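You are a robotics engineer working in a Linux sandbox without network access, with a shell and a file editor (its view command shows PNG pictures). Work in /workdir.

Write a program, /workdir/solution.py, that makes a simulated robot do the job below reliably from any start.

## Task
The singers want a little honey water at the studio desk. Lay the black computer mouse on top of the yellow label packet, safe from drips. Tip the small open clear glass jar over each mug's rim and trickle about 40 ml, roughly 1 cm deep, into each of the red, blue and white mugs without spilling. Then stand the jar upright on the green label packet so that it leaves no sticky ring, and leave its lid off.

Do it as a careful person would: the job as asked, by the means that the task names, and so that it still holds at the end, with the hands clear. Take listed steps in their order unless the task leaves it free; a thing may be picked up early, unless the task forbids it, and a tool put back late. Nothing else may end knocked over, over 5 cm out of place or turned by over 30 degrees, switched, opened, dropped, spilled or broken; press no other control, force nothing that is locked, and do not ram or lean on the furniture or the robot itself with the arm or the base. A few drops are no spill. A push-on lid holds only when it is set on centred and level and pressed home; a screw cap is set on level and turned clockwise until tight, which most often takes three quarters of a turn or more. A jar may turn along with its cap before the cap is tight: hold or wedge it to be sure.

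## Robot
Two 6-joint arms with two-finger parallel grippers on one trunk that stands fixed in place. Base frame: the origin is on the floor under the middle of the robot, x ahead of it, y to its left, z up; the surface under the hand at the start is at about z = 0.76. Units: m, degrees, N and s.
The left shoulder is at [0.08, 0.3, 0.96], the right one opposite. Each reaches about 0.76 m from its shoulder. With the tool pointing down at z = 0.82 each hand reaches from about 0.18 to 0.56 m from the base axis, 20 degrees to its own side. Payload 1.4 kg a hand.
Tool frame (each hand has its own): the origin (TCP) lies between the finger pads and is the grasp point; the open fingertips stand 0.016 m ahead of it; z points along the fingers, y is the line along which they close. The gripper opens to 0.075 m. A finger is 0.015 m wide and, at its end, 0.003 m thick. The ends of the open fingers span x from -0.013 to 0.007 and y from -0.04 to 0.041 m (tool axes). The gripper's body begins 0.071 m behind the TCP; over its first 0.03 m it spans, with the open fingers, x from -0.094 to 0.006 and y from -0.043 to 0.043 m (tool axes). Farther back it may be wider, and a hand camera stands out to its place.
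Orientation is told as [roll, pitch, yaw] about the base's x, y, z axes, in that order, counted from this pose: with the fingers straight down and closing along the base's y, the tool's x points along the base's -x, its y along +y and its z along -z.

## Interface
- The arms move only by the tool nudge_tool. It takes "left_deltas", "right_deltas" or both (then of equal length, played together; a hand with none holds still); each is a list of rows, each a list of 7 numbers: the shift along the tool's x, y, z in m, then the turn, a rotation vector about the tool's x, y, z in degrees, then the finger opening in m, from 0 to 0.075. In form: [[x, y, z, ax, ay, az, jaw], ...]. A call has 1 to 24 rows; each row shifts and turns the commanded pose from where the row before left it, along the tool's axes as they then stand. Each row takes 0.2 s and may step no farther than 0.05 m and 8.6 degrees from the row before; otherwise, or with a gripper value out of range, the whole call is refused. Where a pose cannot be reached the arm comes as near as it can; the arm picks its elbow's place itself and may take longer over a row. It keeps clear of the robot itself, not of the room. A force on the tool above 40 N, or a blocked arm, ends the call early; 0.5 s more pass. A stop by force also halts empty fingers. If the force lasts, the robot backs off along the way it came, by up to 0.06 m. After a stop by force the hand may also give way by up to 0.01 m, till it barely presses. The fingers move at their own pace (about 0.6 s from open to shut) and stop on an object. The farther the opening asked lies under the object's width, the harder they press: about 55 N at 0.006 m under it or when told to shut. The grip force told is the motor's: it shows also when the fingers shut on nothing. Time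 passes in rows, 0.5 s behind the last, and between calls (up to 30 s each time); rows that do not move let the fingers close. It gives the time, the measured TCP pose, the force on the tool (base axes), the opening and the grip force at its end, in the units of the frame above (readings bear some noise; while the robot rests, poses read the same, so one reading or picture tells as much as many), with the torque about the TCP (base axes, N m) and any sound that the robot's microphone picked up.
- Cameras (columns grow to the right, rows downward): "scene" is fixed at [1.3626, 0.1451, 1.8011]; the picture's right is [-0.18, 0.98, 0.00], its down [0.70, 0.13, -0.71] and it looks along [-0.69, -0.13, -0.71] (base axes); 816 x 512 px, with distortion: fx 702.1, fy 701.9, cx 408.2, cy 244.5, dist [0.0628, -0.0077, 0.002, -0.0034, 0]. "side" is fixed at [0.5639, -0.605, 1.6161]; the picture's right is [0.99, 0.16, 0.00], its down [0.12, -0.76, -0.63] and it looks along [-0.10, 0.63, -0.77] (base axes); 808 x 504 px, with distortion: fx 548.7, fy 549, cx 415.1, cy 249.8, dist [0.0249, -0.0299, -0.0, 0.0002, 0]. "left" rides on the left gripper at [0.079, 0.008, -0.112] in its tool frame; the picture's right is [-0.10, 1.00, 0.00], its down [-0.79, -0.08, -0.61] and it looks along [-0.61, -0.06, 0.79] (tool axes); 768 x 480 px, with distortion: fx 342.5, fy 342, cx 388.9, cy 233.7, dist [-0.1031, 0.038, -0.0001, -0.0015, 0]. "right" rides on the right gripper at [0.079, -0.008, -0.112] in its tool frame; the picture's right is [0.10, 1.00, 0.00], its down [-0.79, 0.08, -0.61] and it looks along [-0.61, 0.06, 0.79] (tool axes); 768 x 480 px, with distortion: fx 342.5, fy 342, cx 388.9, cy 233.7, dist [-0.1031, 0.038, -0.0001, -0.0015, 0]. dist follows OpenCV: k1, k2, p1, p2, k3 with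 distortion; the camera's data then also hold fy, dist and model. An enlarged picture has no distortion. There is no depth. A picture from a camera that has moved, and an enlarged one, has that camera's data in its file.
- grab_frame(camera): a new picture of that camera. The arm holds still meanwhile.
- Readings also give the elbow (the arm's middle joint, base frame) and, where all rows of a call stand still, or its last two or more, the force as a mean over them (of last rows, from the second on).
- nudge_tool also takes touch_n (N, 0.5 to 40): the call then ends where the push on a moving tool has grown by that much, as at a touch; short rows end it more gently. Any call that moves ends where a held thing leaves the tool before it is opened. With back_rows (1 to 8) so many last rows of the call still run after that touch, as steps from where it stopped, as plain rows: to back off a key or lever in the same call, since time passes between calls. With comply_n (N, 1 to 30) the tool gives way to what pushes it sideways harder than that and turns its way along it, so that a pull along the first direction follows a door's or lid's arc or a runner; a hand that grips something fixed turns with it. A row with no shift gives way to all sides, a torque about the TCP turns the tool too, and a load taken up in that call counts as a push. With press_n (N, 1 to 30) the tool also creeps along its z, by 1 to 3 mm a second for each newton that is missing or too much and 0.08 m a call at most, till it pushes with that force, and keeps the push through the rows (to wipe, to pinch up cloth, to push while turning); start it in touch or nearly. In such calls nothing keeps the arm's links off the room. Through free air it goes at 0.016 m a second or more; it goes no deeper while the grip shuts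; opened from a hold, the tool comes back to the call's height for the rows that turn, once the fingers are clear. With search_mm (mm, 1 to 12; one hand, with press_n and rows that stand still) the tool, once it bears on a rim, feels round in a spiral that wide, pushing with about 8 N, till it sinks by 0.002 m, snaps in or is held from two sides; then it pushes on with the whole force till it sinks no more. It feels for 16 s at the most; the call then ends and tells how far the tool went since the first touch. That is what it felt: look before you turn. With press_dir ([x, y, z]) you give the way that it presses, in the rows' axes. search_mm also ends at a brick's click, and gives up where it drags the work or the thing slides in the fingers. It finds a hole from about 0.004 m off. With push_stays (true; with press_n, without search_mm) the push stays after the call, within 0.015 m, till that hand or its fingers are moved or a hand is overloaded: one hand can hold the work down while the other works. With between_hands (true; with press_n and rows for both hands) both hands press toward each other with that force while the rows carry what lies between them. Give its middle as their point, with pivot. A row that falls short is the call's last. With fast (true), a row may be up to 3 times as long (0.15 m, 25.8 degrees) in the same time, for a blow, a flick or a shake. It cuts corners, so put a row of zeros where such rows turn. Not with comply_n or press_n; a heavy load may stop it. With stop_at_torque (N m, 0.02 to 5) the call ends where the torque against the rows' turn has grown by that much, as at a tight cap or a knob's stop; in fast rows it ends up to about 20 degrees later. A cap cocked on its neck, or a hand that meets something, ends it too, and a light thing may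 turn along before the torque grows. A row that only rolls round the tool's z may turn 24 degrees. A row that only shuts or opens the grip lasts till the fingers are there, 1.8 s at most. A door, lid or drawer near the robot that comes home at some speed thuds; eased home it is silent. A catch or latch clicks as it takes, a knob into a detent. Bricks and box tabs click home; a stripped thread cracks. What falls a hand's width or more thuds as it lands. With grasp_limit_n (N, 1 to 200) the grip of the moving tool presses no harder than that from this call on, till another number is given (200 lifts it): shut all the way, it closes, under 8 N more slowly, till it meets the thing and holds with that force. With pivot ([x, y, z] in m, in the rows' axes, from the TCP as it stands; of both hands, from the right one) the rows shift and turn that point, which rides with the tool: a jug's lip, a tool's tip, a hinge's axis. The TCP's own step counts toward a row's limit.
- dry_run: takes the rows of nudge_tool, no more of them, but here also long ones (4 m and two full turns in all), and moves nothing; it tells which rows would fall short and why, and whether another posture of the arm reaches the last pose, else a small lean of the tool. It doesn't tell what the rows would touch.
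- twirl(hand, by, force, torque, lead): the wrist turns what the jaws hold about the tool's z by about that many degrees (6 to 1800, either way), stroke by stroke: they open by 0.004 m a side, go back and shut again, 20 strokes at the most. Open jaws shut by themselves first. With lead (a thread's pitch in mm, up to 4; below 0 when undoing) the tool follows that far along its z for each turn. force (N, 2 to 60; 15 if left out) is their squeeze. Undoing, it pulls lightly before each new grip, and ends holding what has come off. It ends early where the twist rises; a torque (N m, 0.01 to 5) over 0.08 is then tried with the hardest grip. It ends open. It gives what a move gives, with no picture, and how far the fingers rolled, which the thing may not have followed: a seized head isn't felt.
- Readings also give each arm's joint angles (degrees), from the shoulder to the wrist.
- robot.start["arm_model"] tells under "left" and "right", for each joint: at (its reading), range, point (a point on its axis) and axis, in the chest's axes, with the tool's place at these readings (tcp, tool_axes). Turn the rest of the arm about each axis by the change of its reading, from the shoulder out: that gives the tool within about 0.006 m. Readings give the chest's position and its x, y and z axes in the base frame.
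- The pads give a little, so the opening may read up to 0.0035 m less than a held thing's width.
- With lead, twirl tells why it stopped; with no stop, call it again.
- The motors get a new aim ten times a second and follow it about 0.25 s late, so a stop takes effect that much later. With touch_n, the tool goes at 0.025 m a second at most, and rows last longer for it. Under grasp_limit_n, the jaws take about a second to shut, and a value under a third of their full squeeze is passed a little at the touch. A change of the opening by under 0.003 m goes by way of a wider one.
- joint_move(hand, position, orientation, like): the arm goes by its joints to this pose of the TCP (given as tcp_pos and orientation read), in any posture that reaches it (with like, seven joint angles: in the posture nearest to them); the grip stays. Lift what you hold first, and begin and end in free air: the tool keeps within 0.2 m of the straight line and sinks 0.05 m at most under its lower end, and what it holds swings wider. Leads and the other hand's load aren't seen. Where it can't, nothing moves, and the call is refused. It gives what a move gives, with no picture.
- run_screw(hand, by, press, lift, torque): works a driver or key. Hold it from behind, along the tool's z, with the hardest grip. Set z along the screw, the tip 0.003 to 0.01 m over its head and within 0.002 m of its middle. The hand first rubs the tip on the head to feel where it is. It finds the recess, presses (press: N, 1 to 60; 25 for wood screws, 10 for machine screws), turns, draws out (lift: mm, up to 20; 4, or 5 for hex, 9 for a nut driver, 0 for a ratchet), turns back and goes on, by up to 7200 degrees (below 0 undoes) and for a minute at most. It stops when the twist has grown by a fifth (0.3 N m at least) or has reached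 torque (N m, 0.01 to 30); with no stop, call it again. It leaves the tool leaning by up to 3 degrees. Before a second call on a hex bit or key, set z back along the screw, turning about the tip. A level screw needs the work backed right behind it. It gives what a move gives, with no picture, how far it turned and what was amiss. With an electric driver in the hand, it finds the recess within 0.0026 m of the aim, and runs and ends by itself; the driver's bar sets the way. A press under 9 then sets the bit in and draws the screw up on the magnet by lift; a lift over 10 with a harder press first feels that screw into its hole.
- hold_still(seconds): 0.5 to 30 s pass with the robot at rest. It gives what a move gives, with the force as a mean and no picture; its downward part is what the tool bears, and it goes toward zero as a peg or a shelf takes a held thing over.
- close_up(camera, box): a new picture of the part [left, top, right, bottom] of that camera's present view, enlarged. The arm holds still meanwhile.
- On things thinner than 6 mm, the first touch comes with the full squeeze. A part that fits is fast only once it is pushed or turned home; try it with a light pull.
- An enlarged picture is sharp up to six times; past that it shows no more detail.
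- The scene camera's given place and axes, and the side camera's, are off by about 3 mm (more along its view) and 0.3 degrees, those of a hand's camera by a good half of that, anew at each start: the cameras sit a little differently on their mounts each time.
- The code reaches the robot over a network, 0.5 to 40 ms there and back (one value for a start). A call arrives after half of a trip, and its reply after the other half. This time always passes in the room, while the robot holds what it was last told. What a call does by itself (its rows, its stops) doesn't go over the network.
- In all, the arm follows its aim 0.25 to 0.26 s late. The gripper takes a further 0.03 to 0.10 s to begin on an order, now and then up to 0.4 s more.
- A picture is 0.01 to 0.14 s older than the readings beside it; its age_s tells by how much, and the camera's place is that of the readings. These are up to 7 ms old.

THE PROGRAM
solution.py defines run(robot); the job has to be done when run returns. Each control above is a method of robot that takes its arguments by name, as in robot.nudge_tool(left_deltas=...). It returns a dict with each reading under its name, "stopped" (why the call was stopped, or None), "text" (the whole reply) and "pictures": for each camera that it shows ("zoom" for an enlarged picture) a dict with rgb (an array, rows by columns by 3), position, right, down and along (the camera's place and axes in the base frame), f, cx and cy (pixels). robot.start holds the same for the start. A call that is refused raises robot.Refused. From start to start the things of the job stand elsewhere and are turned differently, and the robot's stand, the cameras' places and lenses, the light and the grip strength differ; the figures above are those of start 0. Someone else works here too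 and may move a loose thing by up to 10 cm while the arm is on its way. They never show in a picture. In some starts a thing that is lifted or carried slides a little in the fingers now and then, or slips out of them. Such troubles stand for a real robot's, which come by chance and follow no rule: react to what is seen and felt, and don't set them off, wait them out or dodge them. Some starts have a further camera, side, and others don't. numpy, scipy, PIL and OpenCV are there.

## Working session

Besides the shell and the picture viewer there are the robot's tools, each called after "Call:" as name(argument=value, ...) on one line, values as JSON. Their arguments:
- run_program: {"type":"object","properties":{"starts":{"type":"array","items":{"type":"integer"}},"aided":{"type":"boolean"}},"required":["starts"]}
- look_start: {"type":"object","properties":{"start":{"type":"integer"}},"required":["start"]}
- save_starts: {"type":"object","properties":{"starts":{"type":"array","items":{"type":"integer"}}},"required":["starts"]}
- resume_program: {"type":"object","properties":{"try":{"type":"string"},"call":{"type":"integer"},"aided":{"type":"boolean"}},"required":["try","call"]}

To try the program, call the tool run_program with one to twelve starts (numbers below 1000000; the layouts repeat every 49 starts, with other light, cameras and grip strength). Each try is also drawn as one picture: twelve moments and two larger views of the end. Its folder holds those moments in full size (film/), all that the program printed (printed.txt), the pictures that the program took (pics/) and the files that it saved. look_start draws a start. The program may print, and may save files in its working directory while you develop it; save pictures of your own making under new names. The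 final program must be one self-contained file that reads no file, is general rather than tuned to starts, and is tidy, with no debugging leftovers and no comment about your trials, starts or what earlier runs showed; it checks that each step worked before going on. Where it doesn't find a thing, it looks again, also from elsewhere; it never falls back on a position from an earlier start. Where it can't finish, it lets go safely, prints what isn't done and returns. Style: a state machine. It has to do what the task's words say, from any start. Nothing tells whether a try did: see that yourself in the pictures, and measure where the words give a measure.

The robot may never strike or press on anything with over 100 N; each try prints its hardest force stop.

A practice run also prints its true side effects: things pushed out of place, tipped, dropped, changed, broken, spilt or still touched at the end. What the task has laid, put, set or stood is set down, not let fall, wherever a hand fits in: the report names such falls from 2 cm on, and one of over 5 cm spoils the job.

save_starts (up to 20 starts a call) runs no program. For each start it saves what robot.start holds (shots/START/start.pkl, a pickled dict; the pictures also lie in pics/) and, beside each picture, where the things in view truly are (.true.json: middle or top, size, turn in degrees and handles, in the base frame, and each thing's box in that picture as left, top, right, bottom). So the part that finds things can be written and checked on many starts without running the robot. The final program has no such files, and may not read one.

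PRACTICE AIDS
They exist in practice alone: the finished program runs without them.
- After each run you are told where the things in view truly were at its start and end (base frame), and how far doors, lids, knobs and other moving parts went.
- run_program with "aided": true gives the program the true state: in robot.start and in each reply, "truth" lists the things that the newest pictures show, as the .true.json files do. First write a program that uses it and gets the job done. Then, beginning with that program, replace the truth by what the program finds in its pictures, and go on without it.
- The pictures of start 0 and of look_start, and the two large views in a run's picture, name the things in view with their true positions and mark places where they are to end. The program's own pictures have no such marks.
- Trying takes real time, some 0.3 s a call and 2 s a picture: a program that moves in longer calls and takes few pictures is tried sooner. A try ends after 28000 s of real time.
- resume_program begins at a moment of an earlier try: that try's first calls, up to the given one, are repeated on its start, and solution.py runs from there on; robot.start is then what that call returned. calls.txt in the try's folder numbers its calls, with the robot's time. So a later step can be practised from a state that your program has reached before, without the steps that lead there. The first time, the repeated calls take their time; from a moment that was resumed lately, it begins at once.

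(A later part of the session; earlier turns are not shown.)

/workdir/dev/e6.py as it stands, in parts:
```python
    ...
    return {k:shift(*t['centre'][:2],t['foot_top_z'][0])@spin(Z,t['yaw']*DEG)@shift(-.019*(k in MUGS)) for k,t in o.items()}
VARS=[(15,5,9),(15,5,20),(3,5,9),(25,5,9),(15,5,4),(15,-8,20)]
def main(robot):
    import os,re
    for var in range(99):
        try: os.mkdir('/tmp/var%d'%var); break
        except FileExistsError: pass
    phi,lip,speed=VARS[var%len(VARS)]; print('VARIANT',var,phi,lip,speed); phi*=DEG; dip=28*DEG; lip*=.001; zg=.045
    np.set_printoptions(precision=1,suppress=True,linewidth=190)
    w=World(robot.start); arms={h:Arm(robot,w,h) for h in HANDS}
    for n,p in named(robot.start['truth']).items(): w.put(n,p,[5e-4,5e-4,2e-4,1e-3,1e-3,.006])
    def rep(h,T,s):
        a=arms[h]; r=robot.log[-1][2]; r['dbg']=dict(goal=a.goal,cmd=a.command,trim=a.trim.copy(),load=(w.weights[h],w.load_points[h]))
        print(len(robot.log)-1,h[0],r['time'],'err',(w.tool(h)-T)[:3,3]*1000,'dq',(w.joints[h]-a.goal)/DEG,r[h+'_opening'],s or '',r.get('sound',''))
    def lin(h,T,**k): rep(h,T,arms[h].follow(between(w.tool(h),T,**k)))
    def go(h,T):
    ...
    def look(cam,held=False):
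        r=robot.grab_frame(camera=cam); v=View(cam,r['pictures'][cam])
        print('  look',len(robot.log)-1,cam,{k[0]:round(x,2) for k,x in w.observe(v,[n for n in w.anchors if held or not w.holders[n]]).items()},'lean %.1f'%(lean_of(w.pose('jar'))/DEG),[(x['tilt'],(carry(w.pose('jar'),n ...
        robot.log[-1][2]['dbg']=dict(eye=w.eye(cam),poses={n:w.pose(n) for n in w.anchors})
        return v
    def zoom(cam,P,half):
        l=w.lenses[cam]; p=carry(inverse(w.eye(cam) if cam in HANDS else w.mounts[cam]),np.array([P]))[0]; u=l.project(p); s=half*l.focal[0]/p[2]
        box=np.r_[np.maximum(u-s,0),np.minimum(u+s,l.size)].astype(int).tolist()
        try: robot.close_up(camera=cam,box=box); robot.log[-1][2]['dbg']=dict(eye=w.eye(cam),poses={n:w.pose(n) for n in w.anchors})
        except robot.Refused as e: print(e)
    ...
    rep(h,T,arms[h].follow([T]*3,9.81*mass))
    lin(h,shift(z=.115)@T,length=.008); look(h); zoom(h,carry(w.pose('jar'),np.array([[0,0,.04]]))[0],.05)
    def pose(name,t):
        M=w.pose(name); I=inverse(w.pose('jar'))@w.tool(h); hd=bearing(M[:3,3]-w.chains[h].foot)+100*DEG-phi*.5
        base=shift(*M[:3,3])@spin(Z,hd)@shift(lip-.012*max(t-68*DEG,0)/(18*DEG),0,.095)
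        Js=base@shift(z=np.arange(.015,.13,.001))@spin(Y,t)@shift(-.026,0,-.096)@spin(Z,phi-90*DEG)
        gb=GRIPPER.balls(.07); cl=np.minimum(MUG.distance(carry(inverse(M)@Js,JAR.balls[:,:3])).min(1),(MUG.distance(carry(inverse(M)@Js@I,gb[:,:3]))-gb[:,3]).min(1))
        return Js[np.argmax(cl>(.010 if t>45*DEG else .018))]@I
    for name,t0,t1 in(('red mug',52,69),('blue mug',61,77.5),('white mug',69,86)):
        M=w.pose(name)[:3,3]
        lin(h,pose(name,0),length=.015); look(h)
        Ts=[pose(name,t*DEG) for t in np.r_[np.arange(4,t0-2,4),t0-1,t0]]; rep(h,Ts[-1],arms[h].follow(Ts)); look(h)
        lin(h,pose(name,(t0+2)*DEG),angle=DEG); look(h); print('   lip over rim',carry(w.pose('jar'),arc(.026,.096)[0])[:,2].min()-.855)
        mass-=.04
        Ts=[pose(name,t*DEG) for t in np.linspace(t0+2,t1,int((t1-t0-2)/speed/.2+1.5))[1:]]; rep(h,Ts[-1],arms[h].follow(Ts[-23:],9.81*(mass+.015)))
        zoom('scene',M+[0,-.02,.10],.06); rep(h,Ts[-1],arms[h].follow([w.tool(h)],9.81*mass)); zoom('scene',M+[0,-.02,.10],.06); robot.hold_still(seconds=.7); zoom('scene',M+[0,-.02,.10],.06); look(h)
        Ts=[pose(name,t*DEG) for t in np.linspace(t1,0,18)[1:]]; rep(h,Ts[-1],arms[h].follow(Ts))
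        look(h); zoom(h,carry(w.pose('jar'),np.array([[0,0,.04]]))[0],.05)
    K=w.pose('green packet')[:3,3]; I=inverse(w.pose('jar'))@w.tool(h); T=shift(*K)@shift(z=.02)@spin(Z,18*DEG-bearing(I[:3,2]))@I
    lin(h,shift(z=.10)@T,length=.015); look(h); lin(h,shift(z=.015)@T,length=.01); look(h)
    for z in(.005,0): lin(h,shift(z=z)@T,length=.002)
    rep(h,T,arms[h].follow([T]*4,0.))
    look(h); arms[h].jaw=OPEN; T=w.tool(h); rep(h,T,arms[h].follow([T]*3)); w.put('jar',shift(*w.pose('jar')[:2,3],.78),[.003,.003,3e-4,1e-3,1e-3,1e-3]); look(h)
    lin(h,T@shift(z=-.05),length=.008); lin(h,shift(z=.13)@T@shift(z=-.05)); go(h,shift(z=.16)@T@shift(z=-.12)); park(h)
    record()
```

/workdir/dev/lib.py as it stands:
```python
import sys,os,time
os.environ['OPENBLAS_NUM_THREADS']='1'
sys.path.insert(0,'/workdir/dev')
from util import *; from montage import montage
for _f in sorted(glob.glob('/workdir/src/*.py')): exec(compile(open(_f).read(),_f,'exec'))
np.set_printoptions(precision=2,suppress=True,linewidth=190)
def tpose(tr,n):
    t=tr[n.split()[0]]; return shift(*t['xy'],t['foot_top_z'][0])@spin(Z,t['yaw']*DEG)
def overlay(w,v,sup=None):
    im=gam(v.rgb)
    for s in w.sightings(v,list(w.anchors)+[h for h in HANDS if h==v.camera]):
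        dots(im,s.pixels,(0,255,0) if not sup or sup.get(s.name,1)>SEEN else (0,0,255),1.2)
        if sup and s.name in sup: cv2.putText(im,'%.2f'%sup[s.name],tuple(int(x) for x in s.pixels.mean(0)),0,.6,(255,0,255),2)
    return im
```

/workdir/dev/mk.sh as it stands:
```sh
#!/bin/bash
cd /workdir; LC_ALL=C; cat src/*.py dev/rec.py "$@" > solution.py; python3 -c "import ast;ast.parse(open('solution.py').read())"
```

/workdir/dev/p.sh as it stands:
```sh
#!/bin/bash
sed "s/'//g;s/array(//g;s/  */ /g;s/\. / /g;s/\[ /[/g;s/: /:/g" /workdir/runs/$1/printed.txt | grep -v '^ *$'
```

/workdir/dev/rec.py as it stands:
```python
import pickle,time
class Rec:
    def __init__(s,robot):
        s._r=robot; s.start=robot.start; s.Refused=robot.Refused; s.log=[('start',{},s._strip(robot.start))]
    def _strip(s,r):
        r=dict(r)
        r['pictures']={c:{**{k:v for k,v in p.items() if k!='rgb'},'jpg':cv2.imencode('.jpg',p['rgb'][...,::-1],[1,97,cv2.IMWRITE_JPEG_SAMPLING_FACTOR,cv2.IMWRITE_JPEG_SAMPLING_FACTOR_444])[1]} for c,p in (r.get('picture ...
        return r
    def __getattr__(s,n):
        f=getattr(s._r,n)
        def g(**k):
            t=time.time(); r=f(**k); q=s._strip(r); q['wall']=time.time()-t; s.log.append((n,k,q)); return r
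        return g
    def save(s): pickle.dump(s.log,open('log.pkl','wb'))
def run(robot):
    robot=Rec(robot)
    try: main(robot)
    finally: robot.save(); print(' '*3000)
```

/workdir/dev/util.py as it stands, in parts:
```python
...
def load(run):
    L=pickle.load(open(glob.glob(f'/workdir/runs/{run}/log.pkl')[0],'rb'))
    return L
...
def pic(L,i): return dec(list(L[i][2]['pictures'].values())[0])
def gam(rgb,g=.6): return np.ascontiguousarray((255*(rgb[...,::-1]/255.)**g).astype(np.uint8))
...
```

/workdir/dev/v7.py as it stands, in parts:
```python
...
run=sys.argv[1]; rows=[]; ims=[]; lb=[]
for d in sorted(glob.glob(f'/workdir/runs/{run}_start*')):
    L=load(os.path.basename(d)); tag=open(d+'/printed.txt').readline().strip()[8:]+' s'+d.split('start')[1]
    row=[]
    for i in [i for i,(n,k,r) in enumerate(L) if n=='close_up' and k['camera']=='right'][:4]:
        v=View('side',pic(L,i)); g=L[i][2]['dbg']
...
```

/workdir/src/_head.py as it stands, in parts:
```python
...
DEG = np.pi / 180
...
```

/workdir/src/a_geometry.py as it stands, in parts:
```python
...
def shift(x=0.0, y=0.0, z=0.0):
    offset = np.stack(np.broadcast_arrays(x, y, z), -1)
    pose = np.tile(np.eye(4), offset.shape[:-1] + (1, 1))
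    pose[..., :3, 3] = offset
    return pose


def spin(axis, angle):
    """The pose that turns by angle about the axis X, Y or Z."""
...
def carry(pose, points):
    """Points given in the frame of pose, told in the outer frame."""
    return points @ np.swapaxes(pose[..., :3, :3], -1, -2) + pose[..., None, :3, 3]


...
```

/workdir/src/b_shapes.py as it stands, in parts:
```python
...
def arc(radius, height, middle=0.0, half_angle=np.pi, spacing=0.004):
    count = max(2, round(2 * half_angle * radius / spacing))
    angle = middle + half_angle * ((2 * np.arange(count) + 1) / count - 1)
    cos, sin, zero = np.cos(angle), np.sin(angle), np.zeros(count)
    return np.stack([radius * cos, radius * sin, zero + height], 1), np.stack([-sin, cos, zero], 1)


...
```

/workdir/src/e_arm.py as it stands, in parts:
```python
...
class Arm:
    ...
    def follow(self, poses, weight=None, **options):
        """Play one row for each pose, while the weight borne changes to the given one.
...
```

View /workdir/out/m1.png

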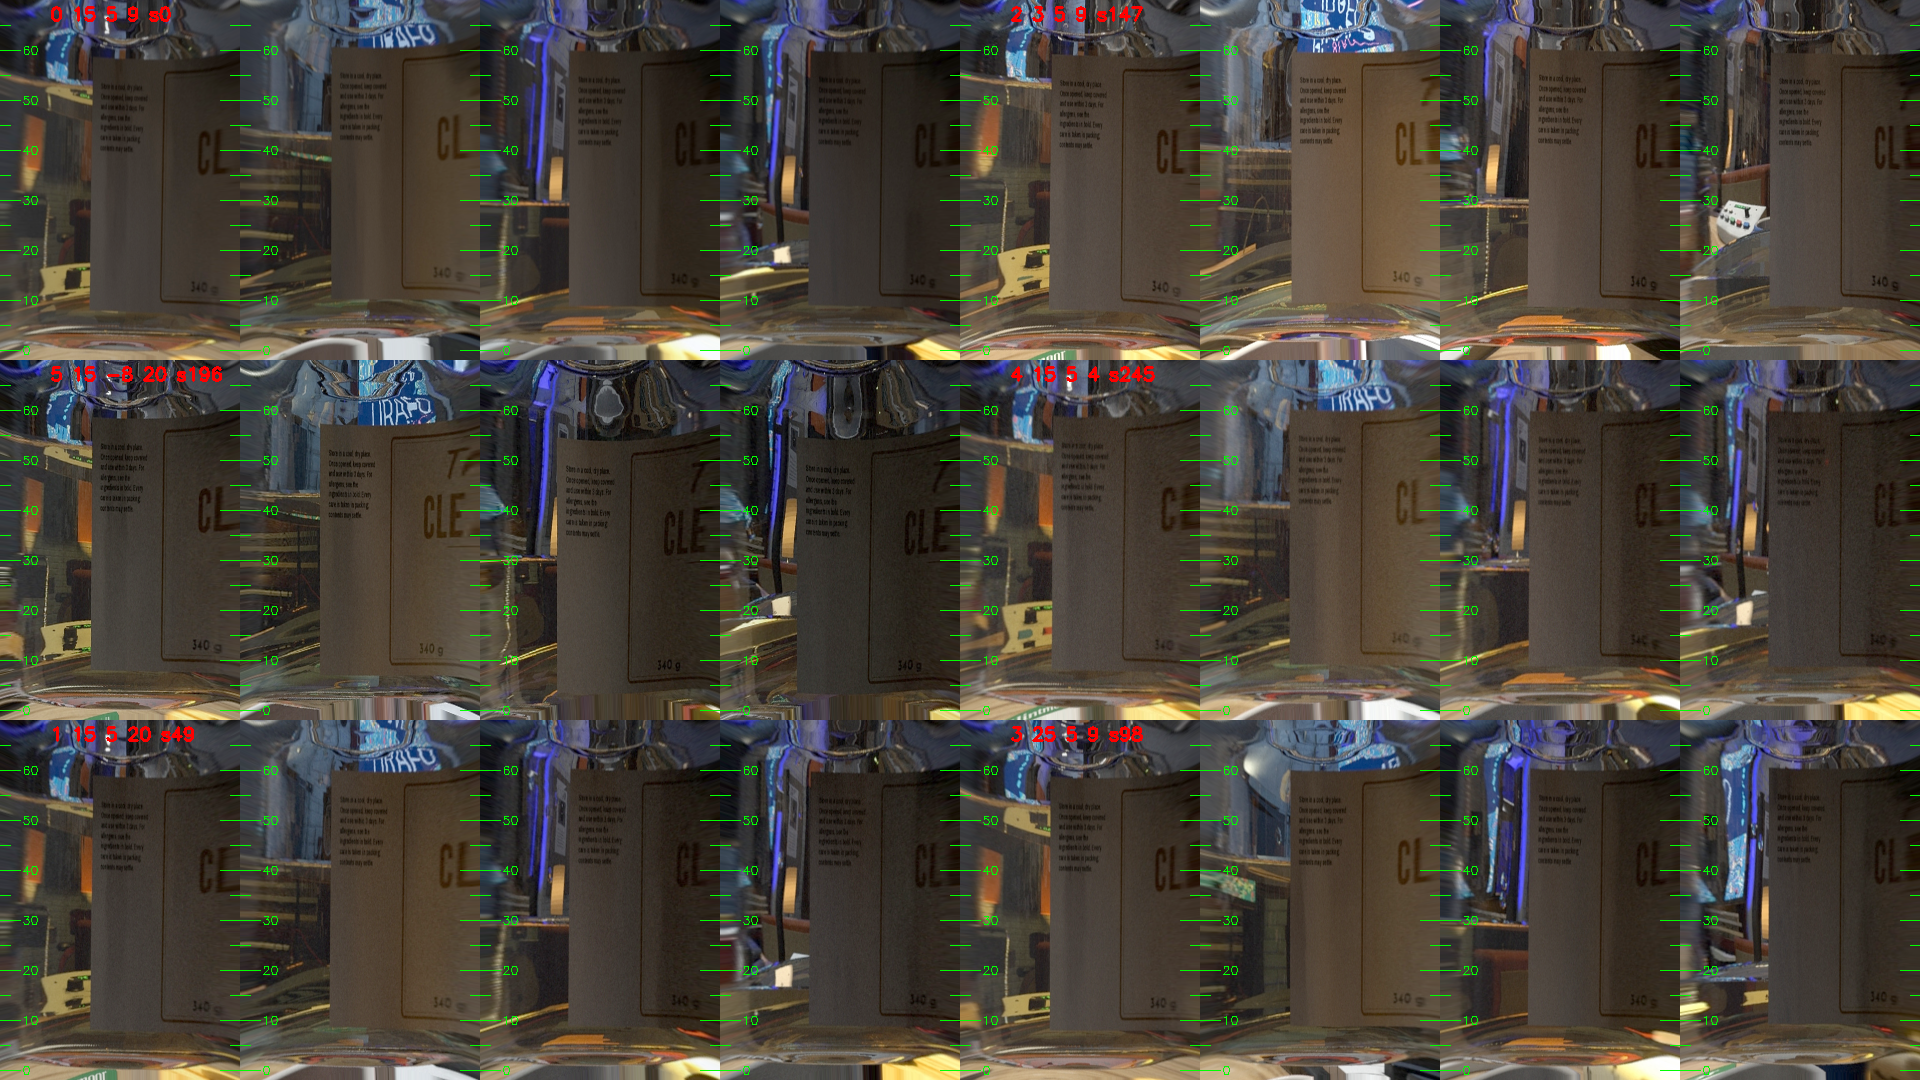

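View /workdir/out/m2.png

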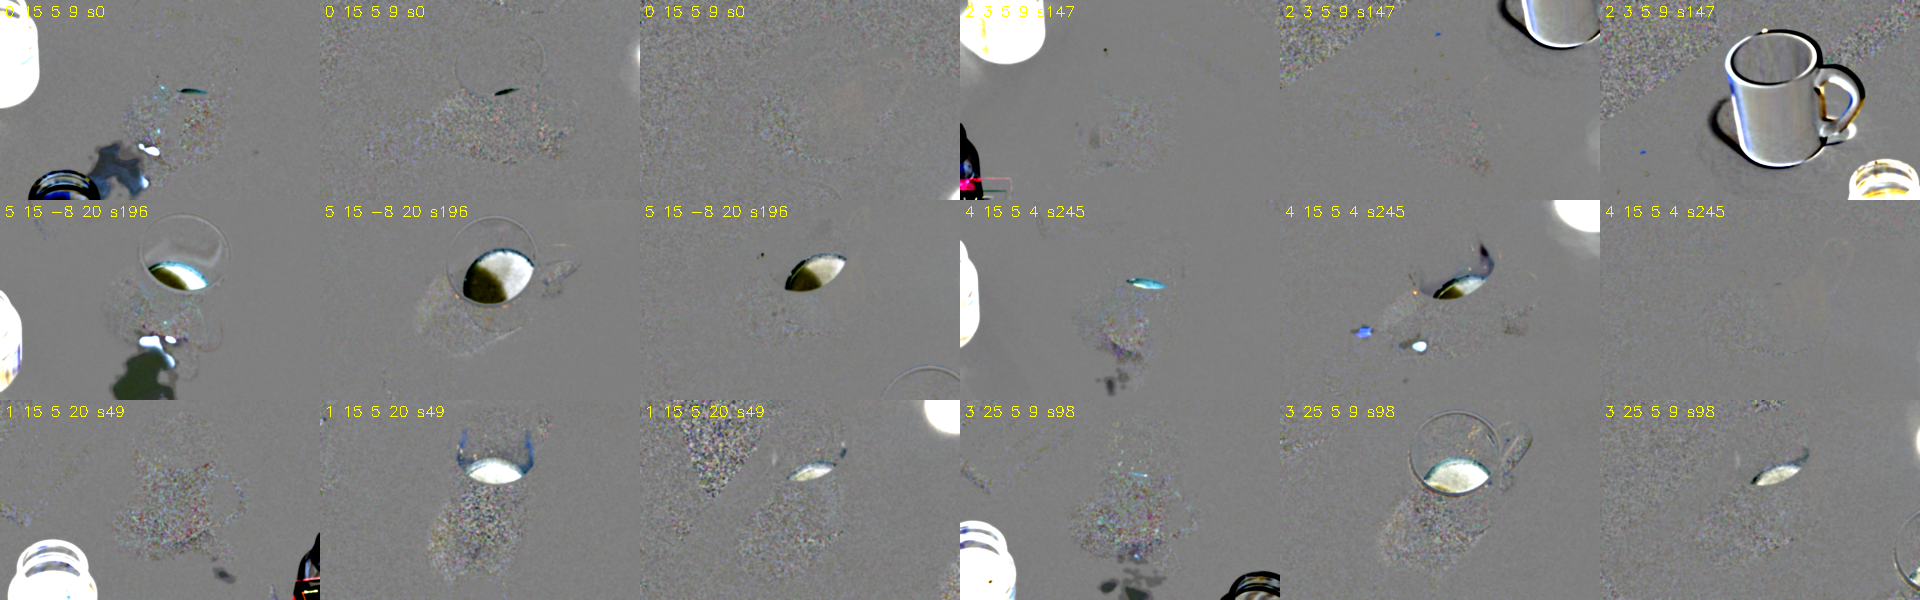

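```bash
cd /workdir && cat > dev/v8.py <<'E'
from lib import *
run=sys.argv[1]; which=eval(sys.argv[2]); ims=[]; lb=[]
for d in sorted(glob.glob(f'/workdir/runs/{run}_start*')):
    L=load(os.path.basename(d)); tag=open(d+'/printed.txt').readline().strip()[8:]+' s'+d.split('start')[1]
    z=[i for i,(n,k,r) in enumerate(L) if n=='close_up' and k['camera']=='scene']
    for j in which:
        im=gam(pic(L,z[j])['rgb'],.55); h,w=im.shape[:2]; ims.append(im[:,w//2-int(h*.6):w//2+int(h*.6)]); lb.append(tag+' %d'%z[j])
ims=[cv2.putText(cv2.resize(i,(480,400)),l,(4,16),0,.5,(0,255,255)) for i,l in zip(ims,lb)]
while len(ims)%4: ims.append(ims[0]*0)
cv2.imwrite('out/m1.png',np.vstack([np.hstack(ims[i:i+4]) for i in range(0,len(ims),4)]))
E
python3 dev/v8.py 009 "[3,4]"; for s in 0 49 98 147 245; do dev/p.sh 009_start$s | grep -E "look (22|39|55|71|77) " | sed 's/{.*}//' | tr '\n' ' '; echo; done
```

```text
 look 22 right  lean 0.5 [(0, [0.7, -0.9, 0.3]))]  look 39 right  lean 69.1 [(68, [-0.3, 0.1, -0.8]))]  look 55 right  lean 77.5 [(76, [0.5, -1.2, 0.6]))]  look 71 right  lean 86.2 [(85, [1.7, -1.6, 0.5]))]  look 77 right  lean 7.1 [(7, [0.5, -0.4, -0.1]))] 
 look 22 right  lean 0.4 [(0, [0.8, -0.3, 0.4]))]  look 39 right  lean 69.3 [(69, [0.4, 0.8, -0.7]))]  look 55 right  lean 77.4 [(77, [0.1, -1.4, 0.4]))]  look 71 right  lean 86.4 [(86, [-0.2, -2.7, 0.1]))]  look 77 right  lean 8.9 [(9, [0.1, 0.2, 0.1]))] 
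 look 22 right  lean 1.1 [(0, [0.9, -0.3, -0 ]))]  look 39 right  lean 68.8 [(69, [0.5, -0.6, -1.1]))]  look 55 right  lean 77.9 [(77, [-0.4, -1.8, 0.2]))]  look 71 right  lean 86.1 [(85, [1.7, -1.6, -0.2]))]  look 77 right  lean 0.4 [(1, [-0.6, 0.5, 2 ]))] 
 look 22 right  lean 0.7 [(0, [0.6, -0.2, 0.9]))]  look 39 right  lean 69.4 [(69, [-0.3, 0.8, -0.4]))]  look 55 right  lean 77.6 [(77, [-2.3, -2.8, -11.9]))]  look 71 right  lean 85.6 [(86, [0.3, -0.2, -0.6]))]  look 77 right  lean 10.1 [(11, [0.3, 0.3, 0.5]))] 
 look 22 right  lean 0.4 [(0, [0.7, -0.8, 0.1]))]  look 39 right  lean 69.5 [(69, [-0.1, -0.1, -0.7]))]  look 55 right  lean 77.6 [(77, [0.6, -1.3, 1.9]))]  look 71 right  lean 86.0 [(85, [0.8, -2.6, -0 ]))]  look 77 right  lean 9.0 [(7, [0.5, 0.5, 1.2]))] 
```

View /workdir/out/m1.png

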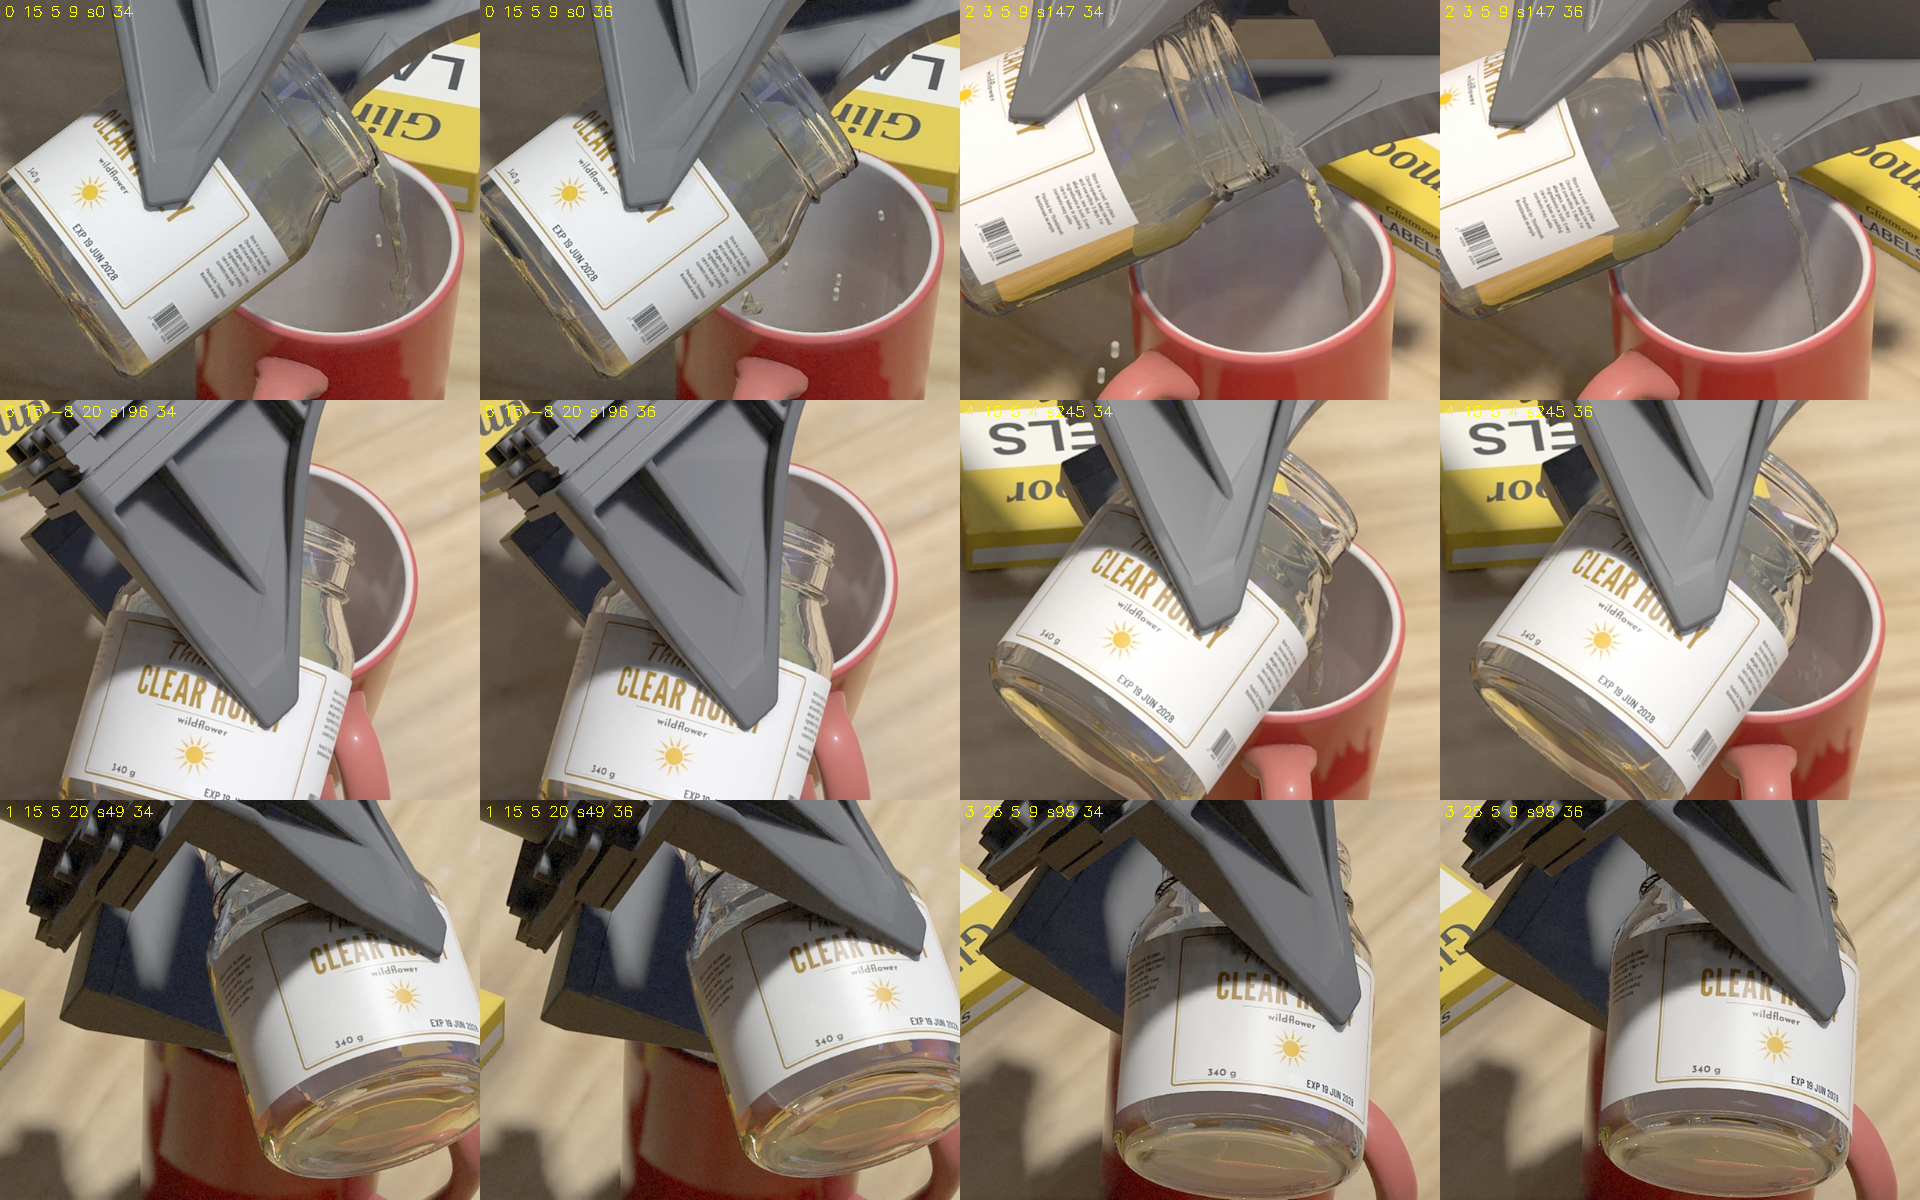

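```bash
cd /workdir && dev/p.sh 009_start147 | sed -n '38,62p' | cut -c1-130; cat > dev/flow.py <<'E'
import numpy as np
prof=[(0.0323, 0.005), (0.0323, 0.065), (0.0245, 0.08), (0.0245, 0.096)]
zs=np.linspace(.005,.096,400); rs=np.interp(zs,[p[1] for p in prof],[p[0] for p in prof]); R=.0245
def vol(t,h):  # liquid surface h over the lip
    lvl=.096*np.cos(t)-R*np.sin(t)+h; d=np.clip((lvl-zs*np.cos(t))/np.sin(t)/rs,-1,1)
    return np.trapezoid(rs**2*(np.arccos(-d)+d*np.sqrt(1-d*d)),zs)*1e6
from scipy.optimize import brentq
def Q(t,V,C):
    if V<=vol(t,0): return 0
    h=brentq(lambda h:vol(t,h)-V,0,.06); s=np.linspace(0,h/np.sin(t),30)
    return C*np.trapezoid(2*np.sqrt(np.maximum(s*(2*R-s),0))*np.sqrt(2*9.81*np.maximum(h-s*np.sin(t),0)),s)*1e6
def sim(rows,V,C=.6,out=None):
    dt=.01; T=np.arange(0,.2*len(rows)+.5,dt); a=np.interp(T,.2*np.arange(len(rows)),rows); x=a[0]; V0=V; low=0; top=0
    for c in a:
        x+=(c-x)*dt/.12; q=Q(np.radians(x),V,C); V-=q*dt; low+=q*dt*(q<6); top=max(top,q)
    return V0-V,low,top
if __name__=='__main__':
    for t in range(56,94,3): v=vol(np.radians(t),0); print(t,round(v),round(5+v/3.277,1),end='; ')
    print()
    for C in(.4,.6):
      V=160
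      for t0,t1 in((54,69),(63,77.5),(71,86)):
        r=sim(np.r_[np.linspace(t0,t1,9),[t1]*18,t1-4,t1-8],V,C); V-=r[0]; print('static',C,np.round(r,1),round(5+V/3.277,1))
      for n,hold,ts in((5,3,(71,79.5,88)),(5,1,(73,81.5,90)),(4,6,(70,78.5,87)),(8,2,(71,79.5,88))):
        V=160
        for t1 in ts:
          r=sim(np.r_[np.linspace(t1-17,t1,n+1),[t1]*hold,t1-7,t1-14,t1-21],V,C); V-=r[0]; print((n,hold,t1),np.round(r,1),round(5+V/3.277,1),end='  ')
        print()
E
python3 dev/flow.py
```

```text
 look 48 right {b:0.9} lean 63.1 [(63, [0.5, -0 , -0.7]))]
 lip over rim 0.049873259506213685
49 r 66.8 err [-0.3 0.3 -0.3] dq [0.1 -0.1 0 0.3 -0.1 -0 ] 0.0683 
51 r 67.7 err [-0.2 0.1 -1.6] dq [-0 0.3 -0 -0.4 0 0.1] 0.0683 
 look 55 right {b:0.55} lean 77.6 [(77, [-2.3, -2.8, -11.9]))]
56 r 73.4 err [3.7 2.1 11 ] dq [0 0.1 0 -0.3 0.1 -0.1] 0.0683 
 look 57 right {g:0.98, b:0.77} lean 1.9 [(1, [1.6, 0.7, 0.8]))]
59 r 77.1 err [-0.6 -0.6 -3.7] dq [0.1 0.4 0.2 -0.5 0 0 ] 0.0683 
 look 60 right {g:0.86, r:0.88, w:0.76} lean 0.4 [(1, [2.6, -0.2, 1 ]))]
61 r 82.0 err [-0.1 -1.8 -1.6] dq [-0.1 0.2 -0.1 -0.2 0.3 -0.2] 0.0683 
 look 62 right {w:0.89} lean 69.6 [(69, [2 , -0.8, -0.5]))]
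63 r 83.5 err [0.1 0.4 -0.7] dq [-0 -0.3 -0.1 0.8 0.2 0.4] 0.0683 
 look 64 right {w:0.92} lean 70.7 [(71, [1.6, -0.5, -0.6]))]
 lip over rim 0.04572613209862042
65 r 86.0 err [-1 3.8 -15.3] dq [0.6 -0.7 -0.3 5.9 -0.2 0.6] 0.0683 
67 r 87.0 err [-1 3.8 -15.3] dq [-0 0.3 0 -0.5 0 0 ] 0.0683 
 look 71 right {w:0.9} lean 85.6 [(86, [0.3, -0.2, -0.6]))]
72 r 92.7 err [-5.1 -3.5 -12 ] dq [0.1 0.9 -0.4 2.5 -0.6 -0.5] 0.0683 
 look 73 right {g:0.77, r:0.96, w:0.81} lean 3.0 [(4, [2.4, -0.5, 0.3]))]
76 r 100.5 err [-25.2 -14.2 -70.2] dq [0 -1.5 11.8 -0.7 0 0.1] 0.0683 
 look 77 right {g:0.99} lean 10.1 [(11, [0.3, 0.3, 0.5]))]
78 r 102.3 err [-0.2 -1.1 -1.9] dq [-0.1 0.6 -1.1 1.1 -0.3 -0 ] 0.0683 
 look 79 right {g:0.99} lean 0.6 [(2, [0.1, -0 , 0.8]))]
80 r 104.3 err [-0.4 0 -3.2] dq [-0 0.5 -0.5 0.4 0.2 -0 ] 0.0683 
81 r 105.5 err [-0.2 0.7 1.4] dq [0.1 0.1 -0.5 0.5 -0.3 0 ] 0.0683 
56 168 56.3; 59 154 52.0; 62 138 47.2; 65 122 42.4; 68 107 37.6; 71 92 33.0; 74 77 28.6; 77 64 24.4; 80 51 20.5; 83 39 16.8; 86 28 13.4; 89 18 10.4; 92 9 7.9; 
static 0.4 [42.2  7.9 21.9] 41.0
static 0.4 [41.7  8.1 21.3] 28.2
static 0.4 [37.3  8.4 19.6] 16.8
(5, 3, 71) [27.   0.9 31.2] 45.6  (5, 3, 79.5) [38.   0.9 39.9] 34.0  (5, 3, 88) [38.8  1.  39.7] 22.1  
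(5, 1, 73) [24.7  0.8 37.5] 46.3  (5, 1, 81.5) [36.8  0.9 46.4] 35.0  (5, 1, 90) [38.7  1.  46.1] 23.2  
(4, 6, 70) [31.1  0.7 28.9] 44.3  (4, 6, 78.5) [39.6  0.8 36.1] 32.3  (4, 6, 87) [38.7  0.8 35.4] 20.5  
(8, 2, 71) [26.2  1.1 27.6] 45.8  (8, 2, 79.5) [38.4  1.2 33.8] 34.1  (8, 2, 88) [39.1  1.3 32.8] 22.2  
static 0.6 [46.5  7.7 27.8] 39.6
static 0.6 [41.7  7.9 24.6] 26.9
static 0.6 [36.5  8.  22.5] 15.8
(5, 3, 71) [33.5  0.7 40.7] 43.6  (5, 3, 79.5) [40.3  0.7 45.9] 31.3  (5, 3, 88) [38.5  0.8 43.5] 19.5  
(5, 1, 73) [31.4  0.7 47.8] 44.2  (5, 1, 81.5) [39.6  0.8 53. ] 32.2  (5, 1, 90) [38.7  0.9 50.3] 20.3  
(4, 6, 70) [37.4  0.6 38.6] 42.4  (4, 6, 78.5) [41.1  0.7 42. ] 29.9  (4, 6, 87) [38.1  0.7 39.4] 18.3  
(8, 2, 71) [32.5  1.  34.4] 43.9  (8, 2, 79.5) [40.5  1.  37.7] 31.5  (8, 2, 88) [38.7  1.1 35.1] 19.7  
```

```bash
cd /workdir && python3 - <<'E'
s=open('dev/e6.py').read()
s=s.replace("VARS=[(15,5,9),(15,5,20),(3,5,9),(25,5,9),(15,5,4),(15,-8,20)]","VARS=[(45,28,15,3,0),(45,28,15,-10,10),(45,28,5,-10,10),(55,23,4,-8,16),(55,23,12,-8,16),(38,38,15,3,0)]")
s=s.replace("phi,lip,speed=VARS[var%len(VARS)]; print('VARIANT',var,phi,lip,speed); phi*=DEG; dip=28*DEG; lip*=.001; zg=.045","zg,dip,phi,lip,side=VARS[var%len(VARS)]; print('VARIANT',*VARS[var%len(VARS)]); phi*=DEG; dip*=DEG; lip*=.001; zg*=.001; side*=.001")
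s=s.replace("+100*DEG-phi*.5","+(100 if name!='white mug' else 150)*DEG-phi*.5")
s=s.replace("shift(lip-.012*max(t-68*DEG,0)/(18*DEG),0,.095)","shift(lip-.008*max(t-68*DEG,0)/(18*DEG),side,.095)")
a=s.index("    for name,t0,t1 in"); b=s.index("    K=w.pose")
s=s[:a]+'''    for name,t1 in(('red mug',70.5),('blue mug',79),('white mug',87.5)):
        M=w.pose(name)[:3,3]; t0=t1-18
        lin(h,pose(name,0),length=.015); look(h)
        Ts=[pose(name,t*DEG) for t in np.r_[np.arange(4,t0-2,4),t0-1,t0]]; rep(h,Ts[-1],arms[h].follow(Ts)); look(h)
        lin(h,pose(name,(t0+1)*DEG),angle=DEG); look(h); print('   lip over rim',carry(w.pose('jar'),arc(.026,.096)[0])[:,2].min()-.855)
        mass-=.04
        Ts=[pose(name,t*DEG) for t in t1-np.r_[13,8,3.5,.5,[0]*6,7,15,23,30,35,38]]; rep(h,Ts[-1],arms[h].follow(Ts,9.81*mass))
        zoom('scene',M+[0,-.02,.10],.06)
        Ts=[pose(name,t*DEG) for t in np.linspace(t1-38,0,10)[1:]]; rep(h,Ts[-1],arms[h].follow(Ts))
        look(h); zoom(h,carry(w.pose('jar'),np.array([[0,0,.04]]))[0],.05)
'''+s[b:]
s=s.replace("spin(Z,18*DEG-bearing","spin(Z,22*DEG-bearing").replace("    K=w.pose('green packet')[:3,3];","    K=w.pose('green packet')[:3,3]-[.008,.004,0];").replace("lin(h,shift(z=.10)@T,length=.015); look(h);","lin(h,shift(-.05,-.05,.10)@T,length=.015); look(h);")
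open('dev/e7.py','w').write(s)
E
dev/mk.sh dev/e7.py; rm -rf /tmp/var*
```

```text
(no output)
```

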